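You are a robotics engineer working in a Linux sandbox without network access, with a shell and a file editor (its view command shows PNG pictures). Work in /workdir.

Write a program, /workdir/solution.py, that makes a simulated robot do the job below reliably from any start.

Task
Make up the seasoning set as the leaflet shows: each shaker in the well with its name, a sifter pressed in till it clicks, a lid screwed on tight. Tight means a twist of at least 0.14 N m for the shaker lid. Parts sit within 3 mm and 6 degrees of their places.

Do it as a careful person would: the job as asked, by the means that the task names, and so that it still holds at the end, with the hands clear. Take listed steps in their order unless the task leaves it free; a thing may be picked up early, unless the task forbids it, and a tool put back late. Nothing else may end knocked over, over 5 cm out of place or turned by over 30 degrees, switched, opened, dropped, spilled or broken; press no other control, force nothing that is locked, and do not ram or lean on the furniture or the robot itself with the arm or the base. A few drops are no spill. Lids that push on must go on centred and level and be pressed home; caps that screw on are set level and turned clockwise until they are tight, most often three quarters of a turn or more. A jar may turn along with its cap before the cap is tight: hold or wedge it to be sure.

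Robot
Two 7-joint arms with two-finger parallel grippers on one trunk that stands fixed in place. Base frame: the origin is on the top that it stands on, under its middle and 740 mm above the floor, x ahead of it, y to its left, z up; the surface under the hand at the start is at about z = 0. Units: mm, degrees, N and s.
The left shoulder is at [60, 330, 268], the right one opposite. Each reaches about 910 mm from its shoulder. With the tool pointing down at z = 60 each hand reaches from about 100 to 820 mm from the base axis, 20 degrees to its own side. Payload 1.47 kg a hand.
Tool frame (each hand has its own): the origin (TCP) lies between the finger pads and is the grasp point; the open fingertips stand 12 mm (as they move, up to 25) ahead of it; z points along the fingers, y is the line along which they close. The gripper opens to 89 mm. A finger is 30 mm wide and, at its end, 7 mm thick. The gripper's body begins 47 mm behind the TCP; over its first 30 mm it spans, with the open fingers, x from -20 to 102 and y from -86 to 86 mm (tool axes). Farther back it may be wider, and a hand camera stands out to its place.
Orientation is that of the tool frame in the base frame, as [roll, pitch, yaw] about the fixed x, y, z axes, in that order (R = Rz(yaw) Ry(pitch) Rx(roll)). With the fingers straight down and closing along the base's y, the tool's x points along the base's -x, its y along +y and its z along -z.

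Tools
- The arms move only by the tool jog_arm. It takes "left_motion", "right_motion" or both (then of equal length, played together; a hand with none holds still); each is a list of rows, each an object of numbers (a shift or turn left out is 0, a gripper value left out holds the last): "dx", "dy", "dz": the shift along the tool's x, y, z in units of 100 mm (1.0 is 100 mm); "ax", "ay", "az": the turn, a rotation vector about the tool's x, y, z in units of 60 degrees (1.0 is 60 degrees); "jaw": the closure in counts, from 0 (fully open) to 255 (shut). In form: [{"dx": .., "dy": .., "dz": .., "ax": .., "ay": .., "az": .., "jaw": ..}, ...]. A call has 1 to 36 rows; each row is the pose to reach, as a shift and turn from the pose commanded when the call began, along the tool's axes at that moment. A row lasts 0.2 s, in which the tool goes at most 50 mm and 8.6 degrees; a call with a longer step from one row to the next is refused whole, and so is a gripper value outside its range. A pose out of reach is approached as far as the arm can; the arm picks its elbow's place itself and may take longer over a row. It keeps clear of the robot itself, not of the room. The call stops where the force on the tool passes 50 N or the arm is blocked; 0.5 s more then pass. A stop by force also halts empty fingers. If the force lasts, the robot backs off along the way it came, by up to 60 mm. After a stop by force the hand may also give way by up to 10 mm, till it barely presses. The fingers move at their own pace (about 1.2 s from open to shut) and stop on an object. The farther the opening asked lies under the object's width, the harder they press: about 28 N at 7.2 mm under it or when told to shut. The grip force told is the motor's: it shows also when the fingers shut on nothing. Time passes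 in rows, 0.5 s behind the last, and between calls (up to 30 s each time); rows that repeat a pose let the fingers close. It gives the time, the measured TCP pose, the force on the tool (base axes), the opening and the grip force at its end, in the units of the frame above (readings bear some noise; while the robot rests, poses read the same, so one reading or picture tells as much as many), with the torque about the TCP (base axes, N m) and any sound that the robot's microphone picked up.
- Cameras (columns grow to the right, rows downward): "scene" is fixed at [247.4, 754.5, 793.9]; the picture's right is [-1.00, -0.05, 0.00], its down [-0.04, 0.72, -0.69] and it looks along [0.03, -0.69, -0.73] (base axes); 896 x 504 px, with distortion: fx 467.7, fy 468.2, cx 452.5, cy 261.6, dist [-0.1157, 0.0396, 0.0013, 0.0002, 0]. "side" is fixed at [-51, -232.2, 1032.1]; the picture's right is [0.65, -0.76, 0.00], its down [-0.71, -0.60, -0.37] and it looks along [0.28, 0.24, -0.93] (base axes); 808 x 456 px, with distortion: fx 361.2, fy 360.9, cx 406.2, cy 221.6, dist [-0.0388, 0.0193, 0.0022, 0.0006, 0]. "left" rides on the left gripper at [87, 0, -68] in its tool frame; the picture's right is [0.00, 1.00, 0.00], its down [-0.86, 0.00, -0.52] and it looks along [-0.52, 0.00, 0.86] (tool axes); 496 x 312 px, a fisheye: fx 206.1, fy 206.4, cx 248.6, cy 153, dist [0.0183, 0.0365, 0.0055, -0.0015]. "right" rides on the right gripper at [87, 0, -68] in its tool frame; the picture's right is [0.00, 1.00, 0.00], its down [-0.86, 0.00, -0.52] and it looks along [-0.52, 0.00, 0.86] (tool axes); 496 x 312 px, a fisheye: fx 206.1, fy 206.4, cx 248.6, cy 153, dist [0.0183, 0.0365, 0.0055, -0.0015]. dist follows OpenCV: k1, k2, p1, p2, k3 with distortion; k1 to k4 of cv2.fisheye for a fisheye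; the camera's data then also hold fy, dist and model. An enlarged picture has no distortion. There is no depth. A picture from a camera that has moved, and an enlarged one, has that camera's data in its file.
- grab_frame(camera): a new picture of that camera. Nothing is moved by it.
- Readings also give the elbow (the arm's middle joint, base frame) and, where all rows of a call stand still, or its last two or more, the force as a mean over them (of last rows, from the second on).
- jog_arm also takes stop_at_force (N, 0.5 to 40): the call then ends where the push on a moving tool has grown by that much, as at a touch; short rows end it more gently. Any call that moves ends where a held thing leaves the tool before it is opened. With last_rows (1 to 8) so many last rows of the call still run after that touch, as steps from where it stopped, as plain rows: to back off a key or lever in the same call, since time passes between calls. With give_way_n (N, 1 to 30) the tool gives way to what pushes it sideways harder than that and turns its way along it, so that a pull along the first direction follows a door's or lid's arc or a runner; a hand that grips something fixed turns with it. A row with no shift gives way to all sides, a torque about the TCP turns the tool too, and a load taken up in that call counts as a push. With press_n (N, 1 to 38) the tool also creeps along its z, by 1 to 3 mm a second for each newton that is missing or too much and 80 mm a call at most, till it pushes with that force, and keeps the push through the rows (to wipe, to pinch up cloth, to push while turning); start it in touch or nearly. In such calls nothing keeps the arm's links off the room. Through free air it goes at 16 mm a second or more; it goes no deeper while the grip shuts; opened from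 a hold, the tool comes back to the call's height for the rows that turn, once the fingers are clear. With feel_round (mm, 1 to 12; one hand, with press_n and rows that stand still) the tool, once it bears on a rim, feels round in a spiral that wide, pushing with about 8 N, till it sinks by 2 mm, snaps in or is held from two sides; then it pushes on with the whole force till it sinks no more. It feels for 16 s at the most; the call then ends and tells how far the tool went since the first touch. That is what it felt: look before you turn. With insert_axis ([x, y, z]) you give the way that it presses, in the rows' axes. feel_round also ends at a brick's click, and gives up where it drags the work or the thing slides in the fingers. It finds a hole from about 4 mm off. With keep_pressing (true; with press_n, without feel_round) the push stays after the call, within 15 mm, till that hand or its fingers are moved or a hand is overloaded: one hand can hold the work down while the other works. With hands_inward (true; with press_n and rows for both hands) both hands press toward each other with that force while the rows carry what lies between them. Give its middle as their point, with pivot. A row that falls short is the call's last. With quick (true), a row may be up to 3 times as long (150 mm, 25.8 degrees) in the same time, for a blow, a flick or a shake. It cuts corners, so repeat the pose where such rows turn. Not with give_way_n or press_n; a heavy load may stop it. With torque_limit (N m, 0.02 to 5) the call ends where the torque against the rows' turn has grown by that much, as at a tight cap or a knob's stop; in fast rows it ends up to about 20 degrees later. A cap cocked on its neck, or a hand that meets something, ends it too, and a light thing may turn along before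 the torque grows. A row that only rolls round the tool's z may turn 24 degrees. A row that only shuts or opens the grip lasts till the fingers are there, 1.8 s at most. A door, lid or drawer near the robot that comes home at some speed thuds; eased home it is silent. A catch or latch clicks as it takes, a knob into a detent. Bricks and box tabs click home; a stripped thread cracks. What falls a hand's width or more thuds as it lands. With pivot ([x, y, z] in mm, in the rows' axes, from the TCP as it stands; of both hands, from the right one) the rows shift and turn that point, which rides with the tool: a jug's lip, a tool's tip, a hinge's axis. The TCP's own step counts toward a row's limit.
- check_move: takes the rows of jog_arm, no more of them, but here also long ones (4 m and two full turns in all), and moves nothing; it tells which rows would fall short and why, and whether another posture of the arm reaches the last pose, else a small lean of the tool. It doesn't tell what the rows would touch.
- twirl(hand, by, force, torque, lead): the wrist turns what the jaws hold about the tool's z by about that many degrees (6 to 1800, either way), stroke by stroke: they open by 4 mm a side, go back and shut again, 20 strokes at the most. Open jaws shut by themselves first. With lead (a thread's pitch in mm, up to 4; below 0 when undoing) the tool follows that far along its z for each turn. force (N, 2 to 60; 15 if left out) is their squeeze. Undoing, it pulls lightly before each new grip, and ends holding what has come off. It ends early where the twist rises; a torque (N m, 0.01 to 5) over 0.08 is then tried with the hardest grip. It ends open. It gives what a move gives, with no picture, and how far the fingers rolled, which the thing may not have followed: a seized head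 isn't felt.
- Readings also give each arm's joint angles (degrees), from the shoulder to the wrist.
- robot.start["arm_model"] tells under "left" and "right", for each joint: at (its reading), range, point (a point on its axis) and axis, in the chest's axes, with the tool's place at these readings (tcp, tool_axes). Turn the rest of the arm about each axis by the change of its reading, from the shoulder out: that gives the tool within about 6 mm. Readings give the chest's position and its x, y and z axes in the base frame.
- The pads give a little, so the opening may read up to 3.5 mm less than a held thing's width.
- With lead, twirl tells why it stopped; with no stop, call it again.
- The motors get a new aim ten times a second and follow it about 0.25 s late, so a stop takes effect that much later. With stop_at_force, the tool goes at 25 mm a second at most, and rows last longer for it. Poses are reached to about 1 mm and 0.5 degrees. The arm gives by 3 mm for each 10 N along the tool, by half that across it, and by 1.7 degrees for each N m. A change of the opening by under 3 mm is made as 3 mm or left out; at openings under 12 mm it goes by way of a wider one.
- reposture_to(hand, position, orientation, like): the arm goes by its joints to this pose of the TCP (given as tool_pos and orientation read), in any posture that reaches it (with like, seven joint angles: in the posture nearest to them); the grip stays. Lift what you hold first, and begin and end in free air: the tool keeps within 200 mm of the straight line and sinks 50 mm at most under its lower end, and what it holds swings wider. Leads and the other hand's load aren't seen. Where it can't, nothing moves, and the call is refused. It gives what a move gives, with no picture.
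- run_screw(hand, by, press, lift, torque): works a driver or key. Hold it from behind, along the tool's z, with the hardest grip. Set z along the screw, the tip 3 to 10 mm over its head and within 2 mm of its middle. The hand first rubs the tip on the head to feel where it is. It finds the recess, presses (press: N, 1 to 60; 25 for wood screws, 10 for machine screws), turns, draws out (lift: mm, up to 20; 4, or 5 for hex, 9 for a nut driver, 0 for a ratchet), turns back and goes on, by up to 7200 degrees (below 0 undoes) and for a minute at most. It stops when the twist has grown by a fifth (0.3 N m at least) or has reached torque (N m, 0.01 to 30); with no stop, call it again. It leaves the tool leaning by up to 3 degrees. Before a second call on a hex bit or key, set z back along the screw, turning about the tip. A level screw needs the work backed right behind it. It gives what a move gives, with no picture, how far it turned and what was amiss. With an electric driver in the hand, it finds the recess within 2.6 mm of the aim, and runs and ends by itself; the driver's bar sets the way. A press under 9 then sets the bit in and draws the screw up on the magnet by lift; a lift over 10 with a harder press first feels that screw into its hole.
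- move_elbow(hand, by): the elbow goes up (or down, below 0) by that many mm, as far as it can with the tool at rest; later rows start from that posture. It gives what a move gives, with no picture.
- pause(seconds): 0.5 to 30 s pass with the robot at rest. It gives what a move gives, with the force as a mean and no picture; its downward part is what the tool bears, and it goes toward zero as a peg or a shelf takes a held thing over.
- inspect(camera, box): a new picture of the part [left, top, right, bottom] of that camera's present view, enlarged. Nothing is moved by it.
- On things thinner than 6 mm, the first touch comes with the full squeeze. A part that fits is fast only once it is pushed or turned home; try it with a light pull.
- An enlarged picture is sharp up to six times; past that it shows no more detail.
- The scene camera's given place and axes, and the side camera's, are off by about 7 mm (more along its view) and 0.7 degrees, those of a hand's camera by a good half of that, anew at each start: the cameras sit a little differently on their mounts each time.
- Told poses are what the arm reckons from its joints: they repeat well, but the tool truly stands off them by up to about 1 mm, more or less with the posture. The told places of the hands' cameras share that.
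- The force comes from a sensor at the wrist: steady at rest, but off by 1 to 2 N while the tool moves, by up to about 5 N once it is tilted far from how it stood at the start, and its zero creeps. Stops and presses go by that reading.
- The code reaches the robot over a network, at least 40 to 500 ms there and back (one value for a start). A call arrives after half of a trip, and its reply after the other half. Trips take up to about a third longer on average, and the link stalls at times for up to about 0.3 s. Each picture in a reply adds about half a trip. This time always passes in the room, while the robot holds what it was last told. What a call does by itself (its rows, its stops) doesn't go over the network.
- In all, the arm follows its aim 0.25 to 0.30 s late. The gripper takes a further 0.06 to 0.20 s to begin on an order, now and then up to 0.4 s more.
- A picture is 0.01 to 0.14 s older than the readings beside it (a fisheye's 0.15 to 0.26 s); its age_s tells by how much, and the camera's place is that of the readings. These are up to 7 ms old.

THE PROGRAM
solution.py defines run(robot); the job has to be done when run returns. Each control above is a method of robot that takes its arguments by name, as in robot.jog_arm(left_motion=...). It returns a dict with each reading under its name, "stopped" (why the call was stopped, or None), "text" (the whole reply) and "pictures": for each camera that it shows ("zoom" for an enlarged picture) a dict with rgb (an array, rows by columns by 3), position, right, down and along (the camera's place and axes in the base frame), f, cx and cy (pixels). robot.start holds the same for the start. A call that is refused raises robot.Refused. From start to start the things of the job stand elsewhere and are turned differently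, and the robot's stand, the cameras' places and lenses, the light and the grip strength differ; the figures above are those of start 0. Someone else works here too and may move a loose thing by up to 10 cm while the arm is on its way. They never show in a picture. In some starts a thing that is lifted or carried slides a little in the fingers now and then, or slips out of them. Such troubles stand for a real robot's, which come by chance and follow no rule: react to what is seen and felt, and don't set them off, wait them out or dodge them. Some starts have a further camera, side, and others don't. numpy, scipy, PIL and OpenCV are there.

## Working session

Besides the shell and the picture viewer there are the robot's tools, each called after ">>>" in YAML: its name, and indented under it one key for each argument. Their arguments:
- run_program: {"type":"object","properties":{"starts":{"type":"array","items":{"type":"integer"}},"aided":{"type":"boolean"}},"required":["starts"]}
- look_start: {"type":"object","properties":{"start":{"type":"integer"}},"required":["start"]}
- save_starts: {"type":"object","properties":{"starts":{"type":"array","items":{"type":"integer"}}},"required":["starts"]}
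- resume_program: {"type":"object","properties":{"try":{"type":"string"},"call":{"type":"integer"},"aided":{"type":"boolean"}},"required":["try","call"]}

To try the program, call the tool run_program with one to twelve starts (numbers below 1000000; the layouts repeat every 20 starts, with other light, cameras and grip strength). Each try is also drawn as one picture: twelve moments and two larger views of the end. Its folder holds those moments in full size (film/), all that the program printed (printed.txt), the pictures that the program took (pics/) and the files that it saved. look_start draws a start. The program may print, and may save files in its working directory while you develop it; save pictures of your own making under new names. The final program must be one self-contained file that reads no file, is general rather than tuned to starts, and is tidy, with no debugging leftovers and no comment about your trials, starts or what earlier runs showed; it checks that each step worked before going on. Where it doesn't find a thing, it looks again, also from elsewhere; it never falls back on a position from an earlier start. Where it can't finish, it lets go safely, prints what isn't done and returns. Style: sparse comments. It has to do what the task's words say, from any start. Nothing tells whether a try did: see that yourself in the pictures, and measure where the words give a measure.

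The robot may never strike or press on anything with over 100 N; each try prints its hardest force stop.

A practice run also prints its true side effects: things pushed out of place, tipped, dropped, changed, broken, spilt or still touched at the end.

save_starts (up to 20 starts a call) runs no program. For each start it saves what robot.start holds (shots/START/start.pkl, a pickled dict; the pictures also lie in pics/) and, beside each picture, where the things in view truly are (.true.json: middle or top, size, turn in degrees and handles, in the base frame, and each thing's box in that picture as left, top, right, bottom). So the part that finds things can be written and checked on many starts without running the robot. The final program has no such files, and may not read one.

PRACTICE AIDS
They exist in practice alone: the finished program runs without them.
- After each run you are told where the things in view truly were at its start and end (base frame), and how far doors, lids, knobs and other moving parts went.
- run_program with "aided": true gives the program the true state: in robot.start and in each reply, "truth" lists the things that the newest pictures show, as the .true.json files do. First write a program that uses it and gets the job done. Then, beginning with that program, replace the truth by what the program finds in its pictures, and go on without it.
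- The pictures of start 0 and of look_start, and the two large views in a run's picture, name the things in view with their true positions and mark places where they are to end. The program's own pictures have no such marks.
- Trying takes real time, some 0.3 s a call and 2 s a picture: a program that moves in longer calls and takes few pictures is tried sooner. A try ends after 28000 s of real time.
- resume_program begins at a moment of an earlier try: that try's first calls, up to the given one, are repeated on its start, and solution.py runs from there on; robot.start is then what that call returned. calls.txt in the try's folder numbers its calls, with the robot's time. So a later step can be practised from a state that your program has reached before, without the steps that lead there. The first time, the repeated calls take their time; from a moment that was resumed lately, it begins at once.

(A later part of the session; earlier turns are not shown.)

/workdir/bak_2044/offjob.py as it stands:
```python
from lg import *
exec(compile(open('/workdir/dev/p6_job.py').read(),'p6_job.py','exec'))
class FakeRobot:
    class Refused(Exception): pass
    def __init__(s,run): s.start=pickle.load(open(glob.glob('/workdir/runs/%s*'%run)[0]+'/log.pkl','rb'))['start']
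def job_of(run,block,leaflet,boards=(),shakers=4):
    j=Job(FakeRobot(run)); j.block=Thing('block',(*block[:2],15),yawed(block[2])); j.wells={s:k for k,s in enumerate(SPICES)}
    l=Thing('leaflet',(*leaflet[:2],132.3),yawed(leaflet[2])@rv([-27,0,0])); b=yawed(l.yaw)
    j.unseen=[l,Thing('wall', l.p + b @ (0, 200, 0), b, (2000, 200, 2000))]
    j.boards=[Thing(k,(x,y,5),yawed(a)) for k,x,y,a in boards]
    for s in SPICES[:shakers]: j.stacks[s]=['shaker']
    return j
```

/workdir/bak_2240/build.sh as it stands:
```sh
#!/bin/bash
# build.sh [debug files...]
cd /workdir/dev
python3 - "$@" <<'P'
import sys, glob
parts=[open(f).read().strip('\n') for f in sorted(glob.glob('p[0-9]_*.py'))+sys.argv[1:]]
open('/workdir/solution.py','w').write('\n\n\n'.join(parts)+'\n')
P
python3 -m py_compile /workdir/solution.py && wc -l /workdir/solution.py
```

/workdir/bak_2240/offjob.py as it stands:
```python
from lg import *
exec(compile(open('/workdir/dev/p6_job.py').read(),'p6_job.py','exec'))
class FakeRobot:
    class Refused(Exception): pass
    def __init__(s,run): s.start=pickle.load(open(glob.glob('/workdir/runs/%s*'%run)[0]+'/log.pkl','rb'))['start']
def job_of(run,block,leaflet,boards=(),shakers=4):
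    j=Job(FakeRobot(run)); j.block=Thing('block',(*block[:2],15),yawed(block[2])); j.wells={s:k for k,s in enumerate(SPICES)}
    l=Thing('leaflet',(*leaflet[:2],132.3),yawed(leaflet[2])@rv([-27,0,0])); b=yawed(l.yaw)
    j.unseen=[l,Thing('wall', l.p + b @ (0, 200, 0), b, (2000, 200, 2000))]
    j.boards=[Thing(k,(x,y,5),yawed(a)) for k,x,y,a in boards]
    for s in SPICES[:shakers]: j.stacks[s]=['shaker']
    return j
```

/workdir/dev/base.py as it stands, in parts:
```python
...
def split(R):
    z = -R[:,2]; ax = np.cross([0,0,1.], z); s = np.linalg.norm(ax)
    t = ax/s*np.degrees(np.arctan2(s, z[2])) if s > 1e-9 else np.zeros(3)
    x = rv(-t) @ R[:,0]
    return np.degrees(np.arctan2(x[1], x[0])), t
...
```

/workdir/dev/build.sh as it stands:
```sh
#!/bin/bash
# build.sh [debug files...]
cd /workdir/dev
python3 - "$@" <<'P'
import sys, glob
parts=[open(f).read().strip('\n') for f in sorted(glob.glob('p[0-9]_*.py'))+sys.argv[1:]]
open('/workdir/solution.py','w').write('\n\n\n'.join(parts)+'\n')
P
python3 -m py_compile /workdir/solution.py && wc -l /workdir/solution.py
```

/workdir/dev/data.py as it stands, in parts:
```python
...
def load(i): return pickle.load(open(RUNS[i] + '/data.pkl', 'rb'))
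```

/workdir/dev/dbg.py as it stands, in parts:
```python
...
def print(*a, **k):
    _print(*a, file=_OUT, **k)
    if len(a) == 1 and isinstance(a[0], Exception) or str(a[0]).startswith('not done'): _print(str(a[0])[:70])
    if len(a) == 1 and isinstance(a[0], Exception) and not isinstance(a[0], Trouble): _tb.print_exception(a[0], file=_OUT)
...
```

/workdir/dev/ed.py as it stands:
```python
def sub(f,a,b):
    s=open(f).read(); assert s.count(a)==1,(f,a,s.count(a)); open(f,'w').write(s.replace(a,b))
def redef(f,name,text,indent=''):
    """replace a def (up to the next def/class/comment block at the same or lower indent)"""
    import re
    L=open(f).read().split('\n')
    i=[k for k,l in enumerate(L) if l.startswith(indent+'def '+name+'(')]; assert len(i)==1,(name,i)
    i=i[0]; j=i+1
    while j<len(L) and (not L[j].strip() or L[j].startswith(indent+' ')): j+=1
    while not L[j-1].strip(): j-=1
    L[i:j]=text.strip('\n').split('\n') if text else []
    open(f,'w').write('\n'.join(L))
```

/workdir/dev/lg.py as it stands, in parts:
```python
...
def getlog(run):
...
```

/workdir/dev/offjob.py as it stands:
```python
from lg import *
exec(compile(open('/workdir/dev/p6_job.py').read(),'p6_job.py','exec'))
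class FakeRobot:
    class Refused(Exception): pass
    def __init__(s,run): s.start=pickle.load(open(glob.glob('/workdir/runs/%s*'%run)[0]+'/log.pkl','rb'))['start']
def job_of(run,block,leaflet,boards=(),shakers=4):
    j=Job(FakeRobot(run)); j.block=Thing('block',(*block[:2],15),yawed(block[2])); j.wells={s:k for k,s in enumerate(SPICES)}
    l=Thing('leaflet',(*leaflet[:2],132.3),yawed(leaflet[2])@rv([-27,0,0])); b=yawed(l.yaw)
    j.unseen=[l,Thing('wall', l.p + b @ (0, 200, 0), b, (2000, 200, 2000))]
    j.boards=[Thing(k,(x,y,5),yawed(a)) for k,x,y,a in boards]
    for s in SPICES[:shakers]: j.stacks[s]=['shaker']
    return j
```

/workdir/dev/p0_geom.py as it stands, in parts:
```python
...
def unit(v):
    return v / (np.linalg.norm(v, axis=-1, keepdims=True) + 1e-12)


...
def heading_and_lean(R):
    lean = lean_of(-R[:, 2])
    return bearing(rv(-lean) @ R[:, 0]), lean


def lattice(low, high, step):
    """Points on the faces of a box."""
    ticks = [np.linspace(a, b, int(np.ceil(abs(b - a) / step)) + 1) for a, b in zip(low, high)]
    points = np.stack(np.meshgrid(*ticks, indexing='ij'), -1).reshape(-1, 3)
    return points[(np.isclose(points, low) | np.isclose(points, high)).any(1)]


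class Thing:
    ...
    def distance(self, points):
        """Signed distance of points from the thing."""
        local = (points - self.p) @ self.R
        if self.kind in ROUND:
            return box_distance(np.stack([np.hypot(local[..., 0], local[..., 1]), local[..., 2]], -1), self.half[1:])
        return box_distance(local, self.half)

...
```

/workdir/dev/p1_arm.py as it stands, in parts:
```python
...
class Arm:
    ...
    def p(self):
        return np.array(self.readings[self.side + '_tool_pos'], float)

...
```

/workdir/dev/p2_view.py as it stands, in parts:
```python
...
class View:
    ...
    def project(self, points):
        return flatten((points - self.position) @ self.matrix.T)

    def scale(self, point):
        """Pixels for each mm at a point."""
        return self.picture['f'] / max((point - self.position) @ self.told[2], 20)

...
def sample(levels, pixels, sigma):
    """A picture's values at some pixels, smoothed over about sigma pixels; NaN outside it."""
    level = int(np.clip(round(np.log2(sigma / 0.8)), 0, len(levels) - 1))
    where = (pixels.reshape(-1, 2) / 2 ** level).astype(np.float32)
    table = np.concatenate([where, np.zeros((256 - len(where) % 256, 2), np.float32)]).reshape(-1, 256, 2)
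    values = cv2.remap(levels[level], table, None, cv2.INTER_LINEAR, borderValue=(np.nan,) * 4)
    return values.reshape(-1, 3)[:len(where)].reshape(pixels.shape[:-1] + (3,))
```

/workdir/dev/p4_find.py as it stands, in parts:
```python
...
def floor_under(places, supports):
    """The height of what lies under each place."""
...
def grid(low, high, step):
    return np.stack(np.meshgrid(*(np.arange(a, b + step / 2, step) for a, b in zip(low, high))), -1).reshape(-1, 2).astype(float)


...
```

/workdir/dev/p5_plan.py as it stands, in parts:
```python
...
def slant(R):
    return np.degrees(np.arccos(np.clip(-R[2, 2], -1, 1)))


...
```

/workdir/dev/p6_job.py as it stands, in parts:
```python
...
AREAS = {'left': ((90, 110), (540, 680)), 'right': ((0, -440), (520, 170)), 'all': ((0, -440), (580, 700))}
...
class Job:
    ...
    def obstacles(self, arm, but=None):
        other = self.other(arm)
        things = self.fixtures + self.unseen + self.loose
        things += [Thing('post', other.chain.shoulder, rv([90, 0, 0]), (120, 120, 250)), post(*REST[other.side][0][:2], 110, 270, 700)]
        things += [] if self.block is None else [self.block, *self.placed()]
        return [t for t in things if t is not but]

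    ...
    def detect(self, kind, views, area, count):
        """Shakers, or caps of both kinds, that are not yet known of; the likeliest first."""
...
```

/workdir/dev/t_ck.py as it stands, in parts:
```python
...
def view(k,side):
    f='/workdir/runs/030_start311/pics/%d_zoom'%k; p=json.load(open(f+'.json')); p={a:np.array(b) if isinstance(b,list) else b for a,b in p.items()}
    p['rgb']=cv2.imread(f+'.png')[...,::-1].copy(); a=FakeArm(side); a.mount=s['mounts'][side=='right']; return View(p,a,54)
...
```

View /workdir/pics/m.png

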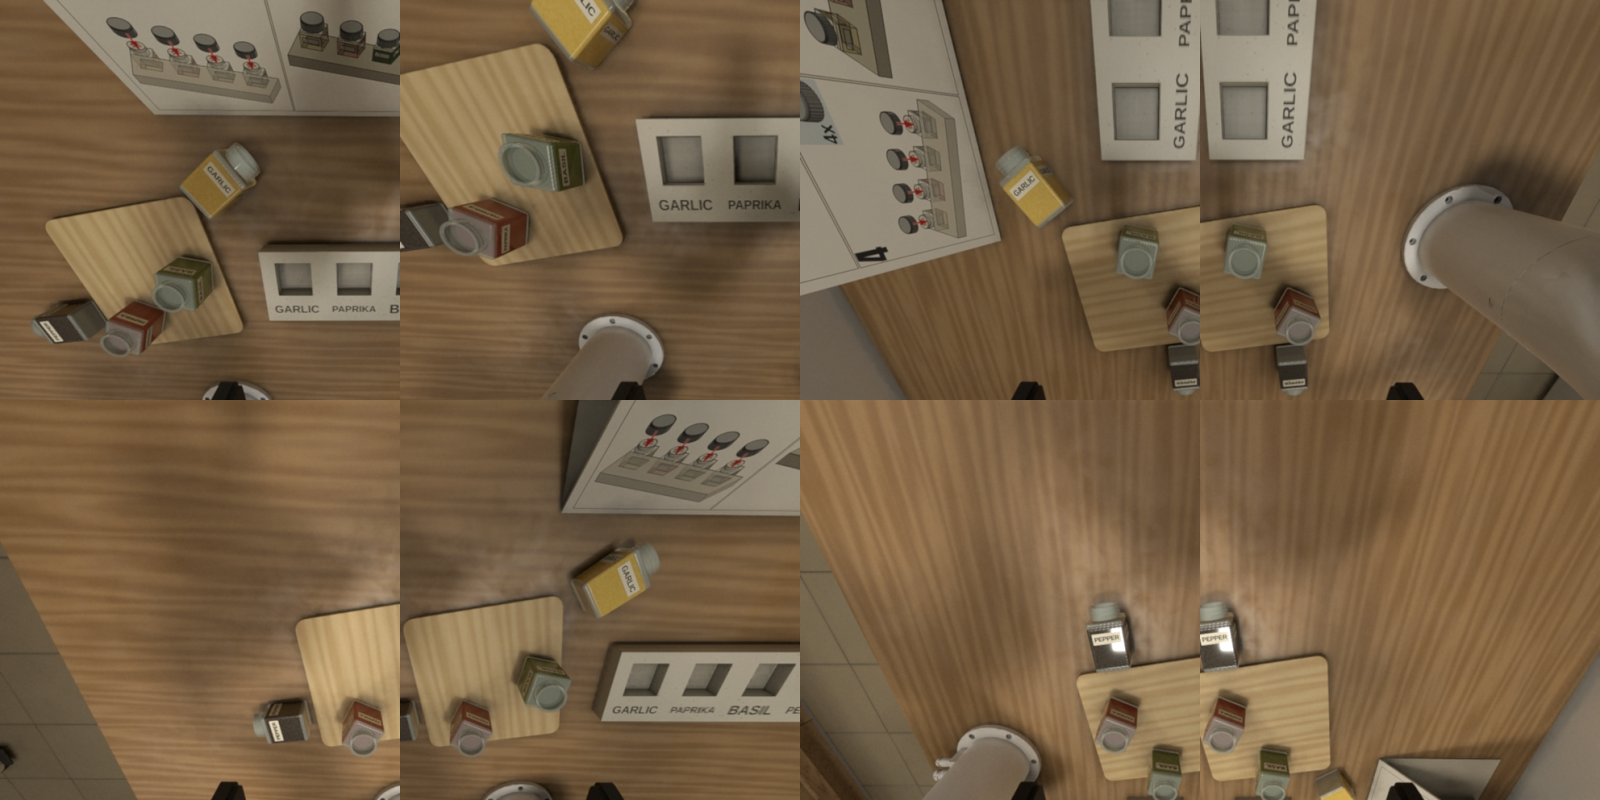

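```bash
cd /workdir/dev && cat > t_live.py <<'E'
from offjob import *
import gc,sys
def mk(r,z,ref):
    def f(views, places):
        ball = r * unit(lattice((-1, -1, -1), (1, 1, 1), 1)) + np.c_[places, np.full(len(places), z)][:, None]
        S=[sample(view.tinted, view.project(ball), 2 * view.scale(ball.mean((0, 1))))[..., 1] for view in views]
        if ref: 
            wood=np.nanmedian(S); spread=np.array([np.sqrt(s.var(1)+ref*(s.mean(1)-wood)**2) for s in S])
        else: spread=np.array([s.std(1) for s in S])
        return np.nansum(spread, 0) / (np.isfinite(spread).sum(0) + 0.3)
    return f
F={'20/40':mk(20,40,0),'28/35':mk(28,35,0),'34/35':mk(34,35,0),'20/35 ref1':mk(20,35,1),'20/35 ref.3':mk(20,35,.3),'26/33 ref.5':mk(26,33,.5)}
res={k:[] for k in F}
for r in sorted(glob.glob('/workdir/runs/03[56]_start*')):
    run=r.split('/')[-1]
    d=pickle.load(open(r+'/log.pkl','rb')); st=d['states'][0]; del d
    L=getlog(run)
    V=[e['view']() for e in L[:60] if e['picture'] is not None and e['side']=='left' and 'sweep' in e['where']]
    j=Job(FakeRobot(run)); T=lambda t: Thing(t[0],t[1],t[2],t[3],t[4])
    j.block=T(st['block']); j.boards=[T(t) for t in st['boards']]; j.unseen=[T(t) for t in st['unseen']]
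    sh=[t[1] for t in st['loose'] if t[0]=='shaker']
    if len(sh)<4: print(run,len(sh)); sh.append(np.array([249,527,21]))
    sup=j.boards+[j.block]; places=grid(*AREAS['left'],8)
    spots = np.c_[places, floor_under(places, sup) + 10]
    places = places[np.min([t.distance(spots) for t in j.obstacles(j.left)], 0) > 6]
    for k,f in F.items():
        m=f(V,places); rank=np.argsort(np.argsort(-m))
        res[k]+=[rank[np.linalg.norm(places-p[:2],axis=1).argmin()] for p in sh]
    del L,V; gc.collect()
for k,v in res.items(): print(k,np.sort(v)[-10:])
E
python3 t_live.py
```

```text
035_start330 3
036_start335 3
20/40 [281 286 325 327 352 356 419 420 722 763]
28/35 [169 174 174 175 187 205 226 229 477 887]
34/35 [ 343  351  358  365  380  406  423  435  584 1212]
20/35 ref1 [376 387 422 457 483 492 534 551 553 889]
20/35 ref.3 [124 129 135 275 278 333 352 386 470 965]
26/33 ref.5 [ 315  320  325  339  340  363  455  487  517 1053]
```

```bash
cd /workdir/dev && head -24 ../runs/035_start330/dbg.txt | cut -c1-150 | grep -v "sifter\|lid"; sed -i "s/sh.append(np.array(\[249,527,21\]))/sh=[np.array(p) for p in ([[249,527]] if '335' in run else [[337,568],[274,473],[391,391],[348,502]])]/; s/^F={.*/F={'20\/40':mk(20,40,0),'28\/35':mk(28,35,0),'26\/32':mk(26,32,0),'28\/28':mk(28,28,0),'24\/35 ref.15':mk(24,35,.15),'28\/30 ref.15':mk(28,30,.15)}/; s/^    del L,V/    if run[-3:] in ('330','335'): print({k:v[-len(sh):] for k,v in res.items()})\n    del L,V/" t_live.py; python3 t_live.py | sed 's/np.int64//g'
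```

```text
#115 t143 cpu43.5 survey: {'garlic': 0, 'paprika': 1, 'basil': 2, 'pepper': 3} [ 2.8 -1.2 -4.2 -0.3 -0.2  0.1] [ 1.5  4.1 -8.1 -0.2 -0.2 -0.1]
  block [298.5 191.4  15. ] tilt 0.0 yaw -84.7 s0.00 m0.95
  stand [633.8 245.4  86.9] tilt 27.0 yaw -82.9 s0.00 m0.00
  shaker board [320.7 480.2   5. ] tilt 0.0 yaw -0.0 s1.97 m0.57
  shaker [274.5 473.   46.5] tilt 0.4 yaw 13.3 s1.60 m0.65
  shaker [392.  391.1  46.7] tilt 0.7 yaw 14.5 s1.12 m0.53
  shaker [349.  501.9  46.5] tilt 0.9 yaw 22.1 s1.11 m0.56
  doubts 
#171 t237 cpu12.7 seek: shaker swept True
  shaker [337.2 568.8  45.9] tilt 0.8 yaw 89.1 s0.68 m0.44
  seat [300.  304.6  47.8] tilt 0.0 yaw -84.7 s0.00 m0.00
  seat [307.  229.9  47.8] tilt 0.0 yaw -84.7 s0.00 m0.00
  seat [314.  155.2  47.8] tilt 0.0 yaw -84.7 s0.00 m0.00
  seat [320.9  80.5  47.8] tilt 0.0 yaw -84.7 s0.00 m0.00
#182 t264 cpu1.2 examine: left garlic [337.5 568.1  46.1] tilt 0.0 yaw 88.8 s0.00 m0.83
035_start330 3
{'20/40': [(522), (4), (35), (272)], '28/35': [(54), (1), (31), (174)], '26/32': [(91), (1), (25), (147)], '28/28': [(50), (9), (37), (286)], '24/35 ref.15': [(88), (0), (8), (77)], '28/30 ref.15': [(54), (5), (33), (175)]}
036_start335 3
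{'20/40': [(722)], '28/35': [(477)], '26/32': [(587)], '28/28': [(516)], '24/35 ref.15': [(370)], '28/30 ref.15': [(380)]}
20/40 [281 286 325 327 352 356 419 420 522 722]
28/35 [157 169 174 174 175 187 205 226 229 477]
26/32 [140 147 152 154 156 159 203 206 263 587]
28/28 [167 171 203 211 226 240 269 286 297 516]
24/35 ref.15 [116 118 120 122 129 130 132 184 223 370]
28/30 ref.15 [155 163 170 170 175 180 182 195 201 380]
```

```bash
cd /workdir/dev && python3 - <<'E'
from ed import *
redef('p4_find.py','liveliest','''
def liveliest(views, places, share):
    """The places around which the pictures look least like plain wood."""
    ball = 24 * unit(lattice((-1, -1, -1), (1, 1, 1), 1)) + np.c_[places, np.full(len(places), 35)][:, None]
    grey = np.array([sample(view.tinted, view.project(ball), 2 * view.scale(ball.mean((0, 1))))[..., 1] for view in views])
    wood = np.median([view.tinted[3][..., 1] for view in views])
    spread = np.sqrt(grey.var(2) + 0.15 * (grey.mean(2) - wood) ** 2)
    mean = np.nansum(spread, 0) / (np.isfinite(spread).sum(0) + 0.3)
    return places[mean >= np.quantile(mean, 1 - share)]
''')
E
cat > t_live2.py <<'E'
from offjob import *
import gc,sys
for r in sorted(glob.glob('/workdir/runs/03[56]_start*'))[int(sys.argv[1])::2]:
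    run=r.split('/')[-1]
    d=pickle.load(open(r+'/log.pkl','rb')); st=d['states'][0]; del d
    L=getlog(run)
    V=[e['view']() for e in L[:60] if e['picture'] is not None and e['side']=='left' and 'sweep' in e['where']]
    j=Job(FakeRobot(run)); T=lambda t: Thing(t[0],t[1],t[2],t[3],t[4])
    j.block=T(st['block']); j.boards=[T(t) for t in st['boards']]; j.unseen=[T(t) for t in st['unseen']]
    f=j.detect('shaker',V,AREAS['left'],10)
    print(run,{v.size.tobytes() for v in V}.__len__(),[round(float(t.score),2) for t in f],flush=True)
    del L,V; gc.collect()
E
python3 t_live2.py 0 > a.txt 2>&1 & python3 t_live2.py 1 > b.txt 2>&1; wait; cat a.txt b.txt | sort
```

```text
035_start320 1 [1.68, 1.35, 1.29, 1.08]
035_start321 1 [1.54, 1.41, 1.15, 1.12]
035_start322 1 [1.69, 1.42, 1.21, 1.13]
035_start323 1 [1.89, 1.58, 1.37, 1.06]
035_start324 1 [1.64, 1.38, 1.25, 1.03]
035_start325 1 [1.47, 1.42, 1.12, 0.87]
035_start326 1 [1.34, 1.31, 1.26, 1.1]
035_start327 1 [1.7, 1.57, 1.55, 1.04]
035_start328 1 [1.77, 1.35, 1.0, 0.96]
035_start329 1 [1.63, 1.42, 1.4, 1.12]
035_start330 1 [1.6, 1.12, 1.11, 0.72]
035_start331 1 [1.49, 1.27, 1.26, 1.2]
036_start332 1 [1.4, 1.22, 1.14, 1.01]
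036_start333 1 [1.61, 1.38, 1.1, 0.87]
036_start334 1 [1.91, 1.71, 1.31, 1.01]
036_start335 1 [1.63, 1.38, 0.97, 0.96]
036_start336 1 [1.75, 1.45, 1.14, 1.03]
036_start337 1 [1.48, 1.47, 0.85, 0.8]
036_start338 1 [1.99, 1.54, 1.29, 1.26]
036_start339 1 [1.8, 1.49, 1.34, 0.75]
036_start340 1 [1.98, 1.61, 1.46, 1.29]
036_start341 1 [1.59, 1.42, 1.14, 1.11]
036_start342 1 [1.68, 1.42, 1.28, 1.15]
036_start343 1 [2.07, 1.69, 1.48, 1.13]
```

```bash
cd /workdir/dev && python3 - <<'E'
from ed import *
sub('p4_find.py',"wood = np.median([view.tinted[3][..., 1] for view in views])","wood = np.median([np.median(view.tinted[3][..., 1]) for view in views])")
E
cd ../runs; for d in 03[56]_start*; do echo $d $(sed -n '1,/doubts/p' $d/dbg.txt | grep -c '^  sifter') $(sed -n '1,/doubts/p' $d/dbg.txt | grep -c '^  lid \[') sweeps $(grep -c 'swept True' $d/dbg.txt) tb $(grep -c Traceback $d/dbg.txt) refused $(grep -c 'refused' $d/dbg.txt); done | awk '$2!=4||$3!=4||$5||$7||$9'; grep -h "hardest\|^calls" 03[56]_start*/printed.txt 03[56]_start*/dbg.txt | sort | uniq -c | sort -k3 -n | tail -4; cat ../dev/x_stress.py
```

```text
035_start321 4 4 sweeps 0 tb 0 refused 1
035_start322 4 4 sweeps 0 tb 0 refused 2
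035_start330 4 4 sweeps 1 tb 0 refused 0
036_start335 4 4 sweeps 2 tb 0 refused 0
036_start338 4 4 sweeps 0 tb 0 refused 2
036_start341 4 4 sweeps 1 tb 0 refused 7
036_start342 4 4 sweeps 0 tb 0 refused 1
      1 calls 833 pictures 131 real 1012 cpu 139
      1 calls 852 pictures 129 real 1000 cpu 132
      1 calls 891 pictures 168 real 1067 cpu 125
      1 calls 953 pictures 155 real 1132 cpu 190


# ======== stress test
_LIMIT = 3000
_S = dict(n=0, flipped=set(), undo=False, mute=False, dropped={})
_loads = loads
_adv0 = Job.advance
def _flip(job, kind):
    global loads
    keep = dict(LEEWAY[kind]), FALL[kind]
    good = [(c, l, w) for c, l, w in _loads(kind) if 39 < slant(l.R) < 61 and w > 30 and (facing(0, -60) @ l.R)[2, 2] < -0.15]
    part = min((t for t in job.loose if t.kind == kind), key=lambda t: np.linalg.norm(t.p - (300, -150, 0)))
    part = job.examine(None, part)
    try:
        loads = lambda k: good + []
        job.onward = lambda t: {a: 0 for a in job.arms}
        job.examine = lambda a, t: t
        job.fetch(kind, part)
        loads = _loads
        arm = next(a for a in job.arms if a.load is not None)
        rng = np.random.default_rng(len(job.loose))
        for _ in range(3000):
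            R = facing(rng.uniform(0, 360), -60); p = rng.uniform((200, -300, 0), (420, 500, 0))
            p[2] = 20 - (arm.shape() @ R.T)[:, 2].min()
            if gap(arm.shape() @ R.T + p, job.obstacles(arm)) < 18 or min(t.distance(at_height(p, 15)) for t in job.obstacles(arm)) < 45 or arm.chain.strain((p, R)) > 12: continue
            try: job.go(arm, p, R); break
            except Slipped: raise
            except Trouble as t: print(t)
        print('FLIP', kind, arm.held.p, arm.held.tilt)
        place = arm.held.p; arm.release(); arm.glide(arm.p + 60 * UP); job.lose(place)
    finally:
        loads = _loads; LEEWAY[kind], FALL[kind] = keep; del job.onward, job.examine
def _drop(job, arm):
    rng = np.random.default_rng(int(abs(job.block.p[0] * 100)) + _S['n']); _S['n'] += 1
    seat = job.seat(job.destination(arm.load), arm.load.kind)
    for _ in range(40):
        t = rng.uniform(0.3, 0.95); shaker = arm.load.kind == 'shaker'
        p = at_height(arm.p + t * (seat.p - arm.p) + rng.uniform(-15, 15, 3), rng.uniform(105, 120) + 10 * shaker)
        R = facing(heading_and_lean(arm.R)[0] + rng.uniform(-60, 60), 0 if shaker else rng.choice([0, 30, 60]))
        tcp = p - R @ arm.load.p
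        if gap(arm.shape() @ R.T + tcp, job.obstacles(arm) + [TABLE]) < 8 or arm.chain.strain((tcp, R)) > 6: continue
        try: job.go(arm, tcp, R); break
        except Slipped: raise
        except Trouble as t: print(t)
    print('DROP', arm.load.kind, arm.held.p, arm.held.tilt)
    arm.robot.jog_arm(**{arm.side + '_motion': [{'jaw': 255 * (1 - (arm.width + 4) / OPEN)}]})
    arm.grip(0)
def _adv1(job, kind):
    arm = next((a for a in job.arms if a.load is not None), None)
    if kind != 'shaker' and (kind, len(job.waiting(kind))) not in _S['flipped'] and len(job.waiting(kind)) in (4, 3) and not arm:
        _S['flipped'].add((kind, len(job.waiting(kind)))); return _flip(job, kind)
    if arm and arm.faults == 0 and _S['dropped'].get(kind, 0) < _DROPS[kind] and len(job.waiting(kind)) <= _DROPS[kind] + 1 - _S['dropped'].get(kind, 0):
        _S['dropped'][kind] = _S['dropped'].get(kind, 0) + 1; return _drop(job, arm)
    return _adv0(job, kind)
_DROPS = dict(shaker=1, sifter=1, lid=1)
Job.advance = _adv1
_call1 = Arm.call
def _call2(self, control, **a):
    r = _call1(self, control, **a)
    if not _S['mute'] and 'press_n' in a and a['press_n'] > 10:
        self.heard = ''; _S['mute'] = a['press_n'] > 30
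    if control == 'twirl': print('TWIRL', a['by'], r['text'][:1500].replace('\n', ' | ') if a['by'] < 0 else '')
    if control == 'twirl' and not _S['undo']:
        _S['undo'] = True; r = dict(r); r['text'] = r['text'].replace('fingers rolled', 'x')
    return r
Arm.call = _call2
```

```bash
cd /workdir/runs; grep -h 'refused' 03[56]_start*/dbg.txt | cut -c1-260; cat 036_start341/printed.txt | tail -5; cd ../dev; ./build.sh dbg.py x_neck.py
```

```text
   !! fetch/go/travel reposture_to reposture_to was refused: it found no way there; nothing moved
   !! fetch/examine/look_round/look/go/travel reposture_to reposture_to was refused: it found no way there; nothing moved
   !! fetch/examine/look_round/look/go/travel reposture_to reposture_to was refused: it found no way there; nothing moved
   !! fetch/examine/look_round/look/go/travel reposture_to reposture_to was refused: it found no way there; nothing moved
   !! fetch/examine/look_round/look/go/travel reposture_to reposture_to was refused: it found no way there; nothing moved
   !! fetch/go/travel reposture_to reposture_to was refused: it found no way there; nothing moved
   !! put_down/go/travel reposture_to reposture_to was refused: it found no way there; nothing moved
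   !! put_down/go/travel reposture_to reposture_to was refused: it found no way there; nothing moved
   !! put_down/go/travel reposture_to reposture_to was refused: it found no way there; nothing moved
   !! put_down/go/travel reposture_to reposture_to was refused: it found no way there; nothing moved
   !! put_down/go/travel reposture_to reposture_to was refused: it found no way there; nothing moved
   !! put_down/go/travel reposture_to reposture_to was refused: it found no way there; nothing moved
   !! fetch/examine/look_round/look/go/travel reposture_to reposture_to was refused: it found no way there; nothing moved
the sifter is not where it was thought to be
the lid is not where it was thought to be
the lid is not where it was thought to be
the lid is not where it was thought to be
the lid has slipped out of the fingers
1859 /workdir/solution.py
```

>>> run_program:
  starts: [423,434,407,411]
  aided: true

```text
start 423: the program ran to its end; ended at 4214 s after 2795 calls; force stops 0; side effects: se sifter0 on the floor; picture: runs/037_start423/film.png
truly, at the start (base frame, mm): seasoning block middle [300.0, 103.0, 15.0], turned -84.0 degrees; garlic shaker middle [366.0, 472.0, 46.0], turned -106.0 degrees; paprika shaker middle [274.0, 426.0, 46.0], turned -98.0 degrees; basil shaker middle [347.0, 311.0, 46.0], turned 79.0 degrees; pepper shaker middle [255.0, 356.0, 46.0], turned 1.0 degrees; sifter middle [255.0, -143.0, 16.0], turned 90.0 degrees; sifter middle [254.0, -215.0, 16.0], turned 90.0 degrees; sifter middle [345.0, -126.0, 16.0], turned 1.0 degrees; sifter middle [366.0, -231.0, 16.0], turned -3.0 degrees; shaker lid middle [193.0, -274.0, 10.0], turned -157.0 degrees; shaker lid middle [326.0, -287.0, 20.0], turned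 90.0 degrees; shaker lid middle [401.0, -169.0, 20.0], turned -166.0 degrees; shaker lid middle [408.0, -309.0, 20.0], turned 178.0 degrees; seasoning set leaflet middle [568.0, 84.0, 133.0], turned -87.0 degrees; lid board middle [326.0, -215.0, 5.0], turned -90.0 degrees; basil plant middle [625.0, -511.0, 125.0], turned -90.0 degrees
truly, at the end (base frame, mm): seasoning block middle [300.0, 103.0, 15.0], turned -84.0 degrees; garlic shaker middle [301.0, 216.0, 46.0], turned -175.0 degrees; paprika shaker middle [308.0, 141.0, 46.0], turned -175.0 degrees; basil shaker middle [326.0, 68.0, 47.0], turned 96.0 degrees; pepper shaker middle [323.0, -8.0, 46.0], turned 6.0 degrees; sifter middle [-835.0, 313.0, -734.0], turned 162.0 degrees; sifter middle [323.0, -8.0, 81.0], turned -116.0 degrees; sifter middle [301.0, 216.0, 81.0], turned -159.0 degrees; sifter middle [308.0, 141.0, 81.0], turned -108.0 degrees; shaker lid middle [308.0, 141.0, 80.0], turned -136.0 degrees; shaker lid middle [301.0, 216.0, 80.0], turned 83.0 degrees; shaker lid middle [307.0, 177.0, 51.0], turned 5.0 degrees; shaker lid middle [308.0, 105.0, 51.0], turned 5.0 degrees; lid board middle [326.0, -215.0, 5.0], turned -90.0 degrees; shaker board middle [320.0, 380.0, 5.0], turned -90.0 degrees; basil plant middle [625.0, -511.0, 125.0], turned -90.0 degrees
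ht to be
the lid is not where it was thought to be
the sifter is not where it was thought to be
the sifter is not where it was thought to be
the lid is not where it was thought to be
the sifter is not where it was thought to be
the sifter is not where it was thought to be
the sifter is not where it was thought to be
the lid is not where it was thought to be
the lid is not where it was thought to be
the lid is not where it was thought to be
the lid is not where it was thought to be
the sifter is not where it was thought to be
the lid is not where it was thought to be
the sifter is not where it was thought to be
the lid has slipped out of the fingers
the lid has slipped out of the fingers
the lid is not where it was thought to be
the lid is not where it was thought to be
the lid is not where it was thought to be
the lid is not where it was thought to be
the lid is not where it was thought to be
the lid is not where it was thought to be
the lid is not where it was thought to be
the sifter is not where it was thought to be
the lid is not where it was thought to be
the lid is not where it was thought to be
the lid is not where it was thought to be
the lid is not where it was thought to be
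the lid is not where it was thought to be
the lid is not where it was thought to be
the lid is not where it was thought to be
the lid is not where it was thought to be
the lid is not where it was thought to be
the lid is not where it was thought to be
the lid is not where it was thought to be
the lid is not where it was thought to be
the lid is not where it was thought to be
the lid is not where it was thought to be
the lid is not where it was thought to be
the lid is not where it was thought to be
the lid is not where it was thought to be
the lid is not where it was thought to be
the sifter is not where it was thought to be
the lid is not where it was thought to be
the lid is not where it was thought to be
the lid is not where it was thought to be
the lid is not where it was thought to be
the lid is not where it was thought to be
the lid is not where it was thought to be
the lid is not where it was thought to be
the lid is not where it was thought to be
the lid is not where it was thought to be
the lid is not where it was thought to be
the lid is not where it was thought to be
the lid is not where it was thought to be
the lid is not where it was thought to be
the lid is not where it was thought to be
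not done: the basil sifter
not done: the basil lid
not done: the pepper lid

start 434: the program ran to its end; ended at 1874 s after 1148 calls; force stops 0; side effects: none; picture: runs/037_start434/film.png
truly, at the start (base frame, mm): seasoning block middle [312.0, 105.0, 15.0], turned -84.0 degrees; garlic shaker middle [388.0, 464.0, 46.0], turned -91.0 degrees; paprika shaker middle [281.0, 423.0, 46.0], turned 113.0 degrees; basil shaker middle [424.0, 389.0, 43.0], turned -44.0 degrees; pepper shaker middle [268.0, 358.0, 46.0], turned -92.0 degrees; sifter middle [253.0, -143.0, 16.0], turned 90.0 degrees; sifter middle [253.0, -215.0, 16.0], turned 90.0 degrees; sifter middle [367.0, -212.0, 16.0], turned -143.0 degrees; sifter middle [289.0, -288.0, 16.0], turned -93.0 degrees; shaker lid middle [228.0, -294.0, 20.0], turned 30.0 degrees; shaker lid middle [434.0, -209.0, 20.0], turned -61.0 degrees; shaker lid middle [313.0, -119.0, 20.0], turned 96.0 degrees; shaker lid middle [420.0, -330.0, 17.0], turned -146.0 degrees; seasoning set leaflet middle [564.0, 96.0, 133.0], turned -89.0 degrees; basil plant middle [625.0, -511.0, 125.0], turned -90.0 degrees; lid board middle [325.0, -215.0, 5.0], turned -90.0 degrees
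truly, at the end (base frame, mm): seasoning block middle [312.0, 105.0, 15.0], turned -84.0 degrees; garlic shaker middle [313.0, 218.0, 46.0], turned 97.0 degrees; paprika shaker middle [320.0, 143.0, 46.0], turned 5.0 degrees; basil shaker middle [328.0, 69.0, 46.0], turned -84.0 degrees; pepper shaker middle [336.0, -6.0, 46.0], turned 97.0 degrees; sifter middle [313.0, 218.0, 81.0], turned -159.0 degrees; sifter middle [328.0, 69.0, 81.0], turned -20.0 degrees; sifter middle [320.0, 143.0, 81.0], turned 125.0 degrees; sifter middle [336.0, -6.0, 81.0], turned -55.0 degrees; shaker lid middle [320.0, 143.0, 80.0], turned 106.0 degrees; shaker lid middle [313.0, 218.0, 80.0], turned -145.0 degrees; shaker lid middle [328.0, 69.0, 80.0], turned -171.0 degrees; shaker lid middle [336.0, -6.0, 80.0], turned 178.0 degrees; lid board middle [325.0, -215.0, 5.0], turned -90.0 degrees; shaker board middle [313.0, 405.0, 5.0], turned -88.0 degrees; basil plant middle [625.0, -511.0, 125.0], turned -90.0 degrees
a shaker's label is not readable
the sifter has slipped out of the fingers
the sifter has slipped out of the fingers
the sifter has slipped out of the fingers
the sifter has slipped out of the fingers
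the sifter has slipped out of the fingers
the sifter has slipped out of the fingers
the sifter is not where it was thought to be
the sifter has slipped out of the fingers
the lid has slipped out of the fingers
the lid is not where it was thought to be
the lid has slipped out of the fingers
the lid has slipped out of the fingers
the lid is not where it was thought to be
the lid has slipped out of the fingers
the lid is not where it was thought to be

start 407: the program ran to its end; ended at 2560 s after 1234 calls; force stops 0; side effects: none; picture: runs/037_start407/film.png
truly, at the start (base frame, mm): seasoning block middle [270.0, 127.0, 15.0], turned -86.0 degrees; garlic shaker middle [314.0, 575.0, 21.0], turned -166.0 degrees; paprika shaker middle [254.0, 449.0, 46.0], turned 38.0 degrees; basil shaker middle [361.0, 363.0, 46.0], turned -81.0 degrees; pepper shaker middle [269.0, 334.0, 46.0], turned -176.0 degrees; sifter middle [203.0, -93.0, 16.0], turned 90.0 degrees; sifter middle [53.0, -179.0, 6.0], turned 7.0 degrees; sifter middle [275.0, -104.0, 16.0], turned 46.0 degrees; sifter middle [314.0, -179.0, 16.0], turned -80.0 degrees; shaker lid middle [172.0, -271.0, 17.0], turned -163.0 degrees; shaker lid middle [244.0, -282.0, 18.0], turned 40.0 degrees; shaker lid middle [374.0, -132.0, 20.0], turned 108.0 degrees; shaker lid middle [337.0, -282.0, 17.0], turned -95.0 degrees; seasoning set leaflet middle [522.0, 256.0, 133.0], turned -92.0 degrees; lid board middle [275.0, -165.0, 5.0], turned -90.0 degrees; basil plant middle [575.0, -461.0, 125.0], turned -90.0 degrees
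truly, at the end (base frame, mm): seasoning block middle [270.0, 127.0, 15.0], turned -86.0 degrees; garlic shaker middle [274.0, 240.0, 46.0], turned -86.0 degrees; paprika shaker middle [280.0, 166.0, 46.0], turned -176.0 degrees; basil shaker middle [285.0, 91.0, 46.0], turned 95.0 degrees; pepper shaker middle [290.0, 16.0, 46.0], turned -176.0 degrees; sifter middle [274.0, 240.0, 81.0], turned -71.0 degrees; sifter middle [290.0, 16.0, 81.0], turned 95.0 degrees; sifter middle [280.0, 166.0, 81.0], turned -86.0 degrees; sifter middle [285.0, 91.0, 81.0], turned -158.0 degrees; shaker lid middle [285.0, 91.0, 80.0], turned 80.0 degrees; shaker lid middle [280.0, 166.0, 80.0], turned 153.0 degrees; shaker lid middle [274.0, 240.0, 80.0], turned 13.0 degrees; shaker lid middle [290.0, 16.0, 80.0], turned 28.0 degrees; basil plant middle [575.0, -461.0, 125.0], turned -90.0 degrees; shaker board middle [274.0, 424.0, 5.0], turned -86.0 degrees; lid board middle [275.0, -165.0, 5.0], turned -90.0 degrees
the sifter has slipped out of the fingers
the sifter does not sit well in the fingers
the sifter has slipped out of the fingers
the sifter has slipped out of the fingers
the sifter is not where it was thought to be
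the sifter did not go in
the sifter has slipped out of the fingers
the sifter has slipped out of the fingers
the lid has slipped out of the fingers
the lid has slipped out of the fingers
the lid is not where it was thought to be
the lid is not where it was thought to be
the lid has slipped out of the fingers
the lid has slipped out of the fingers
the lid is not where it was thought to be
the lid has slipped out of the fingers
the lid is not where it was thought to be

start 411: the program ran to its end; ended at 1654 s after 897 calls; force stops 0; side effects: none; picture: runs/037_start411/film.png
truly, at the start (base frame, mm): seasoning block middle [299.0, 97.0, 15.0], turned -91.0 degrees; garlic shaker middle [355.0, 450.0, 46.0], turned -151.0 degrees; paprika shaker middle [247.0, 532.0, 21.0], turned -154.0 degrees; basil shaker middle [398.0, 314.0, 46.0], turned 62.0 degrees; pepper shaker middle [294.0, 305.0, 46.0], turned 41.0 degrees; sifter middle [253.0, -143.0, 16.0], turned 90.0 degrees; sifter middle [248.0, -254.0, 16.0], turned 86.0 degrees; sifter middle [325.0, -143.0, 16.0], turned 90.0 degrees; sifter middle [325.0, -215.0, 16.0], turned 90.0 degrees; shaker lid middle [183.0, -321.0, 10.0], turned -171.0 degrees; shaker lid middle [274.0, -336.0, 16.0], turned 117.0 degrees; shaker lid middle [383.0, -139.0, 20.0], turned -33.0 degrees; shaker lid middle [398.0, -334.0, 17.0], turned -154.0 degrees; seasoning set leaflet middle [567.0, 153.0, 133.0], turned -89.0 degrees; lid board middle [325.0, -215.0, 5.0], turned -90.0 degrees; shaker board middle [320.0, 380.0, 5.0], turned -90.0 degrees
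truly, at the end (base frame, mm): seasoning block middle [299.0, 97.0, 15.0], turned -91.0 degrees; garlic shaker middle [313.0, 209.0, 46.0], turned -1.0 degrees; paprika shaker middle [312.0, 135.0, 46.0], turned -179.0 degrees; basil shaker middle [311.0, 59.0, 46.0], turned 89.0 degrees; pepper shaker middle [309.0, -16.0, 46.0], turned -1.0 degrees; sifter middle [312.0, 135.0, 81.0], turned -162.0 degrees; sifter middle [309.0, -16.0, 81.0], turned 19.0 degrees; sifter middle [313.0, 209.0, 81.0], turned -105.0 degrees; sifter middle [311.0, 59.0, 81.0], turned -70.0 degrees; shaker lid middle [183.0, -321.0, 10.0], turned -171.0 degrees; shaker lid middle [312.0, 135.0, 80.0], turned 134.0 degrees; shaker lid middle [313.0, 209.0, 80.0], turned -132.0 degrees; shaker lid middle [170.0, 149.0, 20.0], turned 90.0 degrees; shaker board middle [320.0, 380.0, 5.0], turned -90.0 degrees; lid board middle [325.0, -215.0, 5.0], turned -90.0 degrees
the sifter has slipped out of the fingers
the sifter has slipped out of the fingers
the sifter has slipped out of the fingers
the sifter has slipped out of the fingers
the sifter has slipped out of the fingers
the lid has slipped out of the fingers
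the fingers did not get round the lid
the lid is not where it was thought to be
the lid has slipped out of the fingers
the lid is not where it was thought to be
the lid has slipped out of the fingers
the lid is not where it was thought to be
the right arm finds no way to [ 309. -248.  179.]
the right arm finds no way to [ 309. -248.  179.]
the right arm finds no way to [ 309. -248.  179.]
the right arm finds no way to [ 309. -248.  179.]
the right arm finds no way to [ 324. -284.  179.]
the right arm finds no way to [ 309. -248.  179.]
the right arm finds no way to [ 309. -248.  179.]
the right arm finds no way to [ 309. -248.  179.]
the right arm finds no way to [ 309. -248.  179.]
the right arm finds no way to [ 324. -284.  179.]
the right arm finds no way to [ 309. -248.  179.]
the right arm finds no way to [ 309. -248.  179.]
the right arm finds no way to [ 309. -248.  179.]
the right arm finds no way to [ 309. -248.  179.]
the right arm finds no way to [ 324. -284.  179.]
the right arm finds no way to [ 309. -248.  179.]
the right arm finds no way to [ 309. -248.  179.]
the right arm finds no way to [ 309. -248.  179.]
the right arm finds no way to [ 309. -248.  179.]
the right arm finds no way to [ 324. -284.  179.]
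the right arm finds no way to [ 309. -248.  179.]
the right arm finds no way to [ 309. -248.  179.]
the right arm finds no way to [ 309. -248.  179.]
the right arm finds no way to [ 309. -248.  179.]
the right arm finds no way to [ 324. -284.  179.]
the right arm finds no way to [ 309. -248.  179.]
the right arm finds no way to [ 309. -248.  179.]
the right arm finds no way to [ 309. -248.  179.]
the right arm finds no way to [ 309. -248.  179.]
the right arm finds no way to [ 324. -284.  179.]
the right arm finds no way to [ 309. -248.  179.]
the right arm finds no way to [ 309. -248.  179.]
the right arm finds no way to [ 440. -300.  300.]
not done: the basil lid
not done: the pepper lid
```

```bash
cd /workdir/runs; n=$(grep -n "finds no way" 037_start411/dbg.txt | head -1 | cut -d: -f1); sed -n "$((n-14)),$((n+2))p" 037_start411/dbg.txt | cut -c1-220; cd ../dev; cat > t_411.py <<'E'
from offjob import *
L=getlog('037_start411')
for e in L[-22:]: print(e['k'],e['side'],e['where'][-50:],e['control'],e['p'],'head %.0f slant %.0f'%(heading_and_lean(e['R'])[0],slant(e['R'])),e['q'].round(),e['stopped'])
E
python3 t_411.py
```

```text
#817 t1507 cpu0.0 take: right p [ 379.7 -219.3   43.6] head -30 slant 30 w 40.5 seen m0.74 load [-11.    0.   19.3] lean [ 0. 60.]
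#827 t1526 cpu0.7 put_down: lid [ 395.3 -284.2   20. ] tilt 0.0 yaw 105.0 s0.00 m0.00 slant 60
#836 t1541 cpu0.9 examine: right lid [ 394.4 -287.4   20.5] tilt 0.0 yaw -2.7 s0.00 m0.93 | truth shaker lid d=[-1.6 -0.4  0.5] tilt 0 yaw 15.0
#844 t1558 cpu0.0 take: right p [ 394.2 -287.7   39.4] head -3 slant 0 w 40.8 seen m0.84 load [-0.1 -0.  19.1] lean [0. 0.]
#850 t1567 cpu0.5 gauge_load: load [ 1.5 -1.  19.2] lean [-0.2  0.3] | truth shaker lid d=[-0.4 -1.4  0.6] tilt 1 yaw -164.0
#851 t1567 cpu0.1 gauge_seat: basil [310.   58.3  80. ] head 179
DROP #856 lid basil off [-5.3 -0.8] high 22 -> (array([ 2. , 76.7, 80. ]), 0)
the lid has slipped out of the fingers
the lid is not where it was thought to be
#870 t1597 cpu4.6 seek: lid swept False
  lid [221.4  56.5   8.8] tilt 176.7 yaw -166.4 s0.70 m0.43 | truth shaker lid d=[-1.6 -1.5 -1.2] tilt 180 yaw -16.0
#877 t1612 cpu1.2 examine: right lid [221.3  56.5  10.2] tilt 180.0 yaw -169.0 s0.00 m0.76 | truth shaker lid d=[-1.7 -1.5  0.2] tilt 180 yaw -16.0
#886 t1630 cpu0.0 take: right p [216.   57.7  29.2] head 176 slant 20 w 41.1 seen m0.76 load [ 1.2 -0.  20.2] lean [ -0. 160.]
#897 t1654 cpu1.5 put_down: lid [169.9 149.9  21. ] tilt 90.0 yaw 90.0 s0.00 m0.00 slant 65
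the right arm finds no way to [ 309. -248.  179.]
the right arm finds no way to [ 309. -248.  179.]
the right arm finds no way to [ 309. -248.  179.]
876 right fetch/examine/look_round/look/go/travel/rest pause [197.8  62.7 124.8] head 165 slant 0 [ 22.  -2.  48. 137.   2.  45. -96.] None
877 right fetch/examine/look_round/look/picture/zoom inspect [197.8  62.7 124.8] head 165 slant 0 [ 22.  -2.  48. 137.   2.  45. -96.] None
878 right fetch/go/travel reposture_to [195.5  60.7 107.7] head 171 slant 10 [ 24.  -1.  51. 140. -14.  39. -85.] None
879 right fetch/go/travel reposture_to [192.9  58.1  90.8] head 176 slant 20 [ 26.   3.  52. 141. -36.  40. -69.] None
880 right fetch/go/travel/rest pause [192.9  58.3  91. ] head 176 slant 20 [ 26.   3.  52. 141. -36.  40. -69.] None
881 right fetch/grip jog_arm [192.9  58.2  90.9] head 176 slant 20 [ 26.   3.  52. 142. -36.  40. -69.] None
882 right fetch/picture/zoom inspect [192.9  58.2  90.9] head 176 slant 20 [ 26.   3.  52. 142. -36.  40. -69.] None
883 right fetch/take/feel jog_arm [212.7  57.2  34.9] head 176 slant 20 [ 29.  16.  45. 140. -56.  38. -56.] None
884 right fetch/take/settle jog_arm [214.4  57.2  34.8] head 176 slant 20 [ 29.  16.  45. 139. -56.  38. -56.] None
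885 right fetch/take/feel jog_arm [216.1  57.5  29.1] head 176 slant 20 [ 30.  18.  44. 139. -58.  38. -55.] None
886 right fetch/take/grip jog_arm [216.   57.7  29.2] head 176 slant 20 [ 30.  18.  44. 139. -58.  38. -55.] None
887 right fetch/glide jog_arm [215.3  57.5  73.2] head 176 slant 20 [ 25.   8.  49. 141. -44.  38. -66.] None
888 right put_down/go/travel reposture_to [204.8  76.9  73.1] head 176 slant 20 [ 33.  11.  44. 137. -44.  41. -64.] None
889 right put_down/go/travel reposture_to [193.2  95.3  73.3] head 176 slant 20 [ 35.  14.  45. 133. -46.  44. -61.] None
890 right put_down/go/travel reposture_to [180.1 114.   73.7] head 141 slant 29 [ 38.  21.  49. 128. -59.  55. -12.] None
891 right put_down/go/travel reposture_to [166.3 131.8  73.7] head 71 slant 47 [ 43.  38.  59. 122. -79.  84.  76.] None
892 right put_down/go/travel reposture_to [150.4 150.   74.1] head 0 slant 65 [ 50.  62.  67. 114. -99. 119. 153.] None
893 right put_down/go/travel/rest pause [150.8 150.   74.1] head 0 slant 65 [ 50.  62.  67. 114. -99. 119. 153.] None
894 right put_down/feel jog_arm [151.2 150.1  36.8] head 0 slant 65 [  52.   65.   63.  112. -101.  117.  155.] None
895 right put_down/feel jog_arm [151.1 149.8  28.4] head 0 slant 65 [  53.   66.   62.  112. -101.  116.  156.] stopped in row 9 (right hand): the force on the tool changed by as much as was asked; the commanded pose now lies on the row's line, as far along as the tool got
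896 right put_down/release/grip jog_arm [151.1 149.7  28.3] head 0 slant 65 [  53.   66.   62.  112. -101.  116.  156.] None
897 right put_down/glide jog_arm [ 92.6 150.1  55.6] head 0 slant 65 [ 60.  66.  66. 108. -96. 122. 157.] None
```

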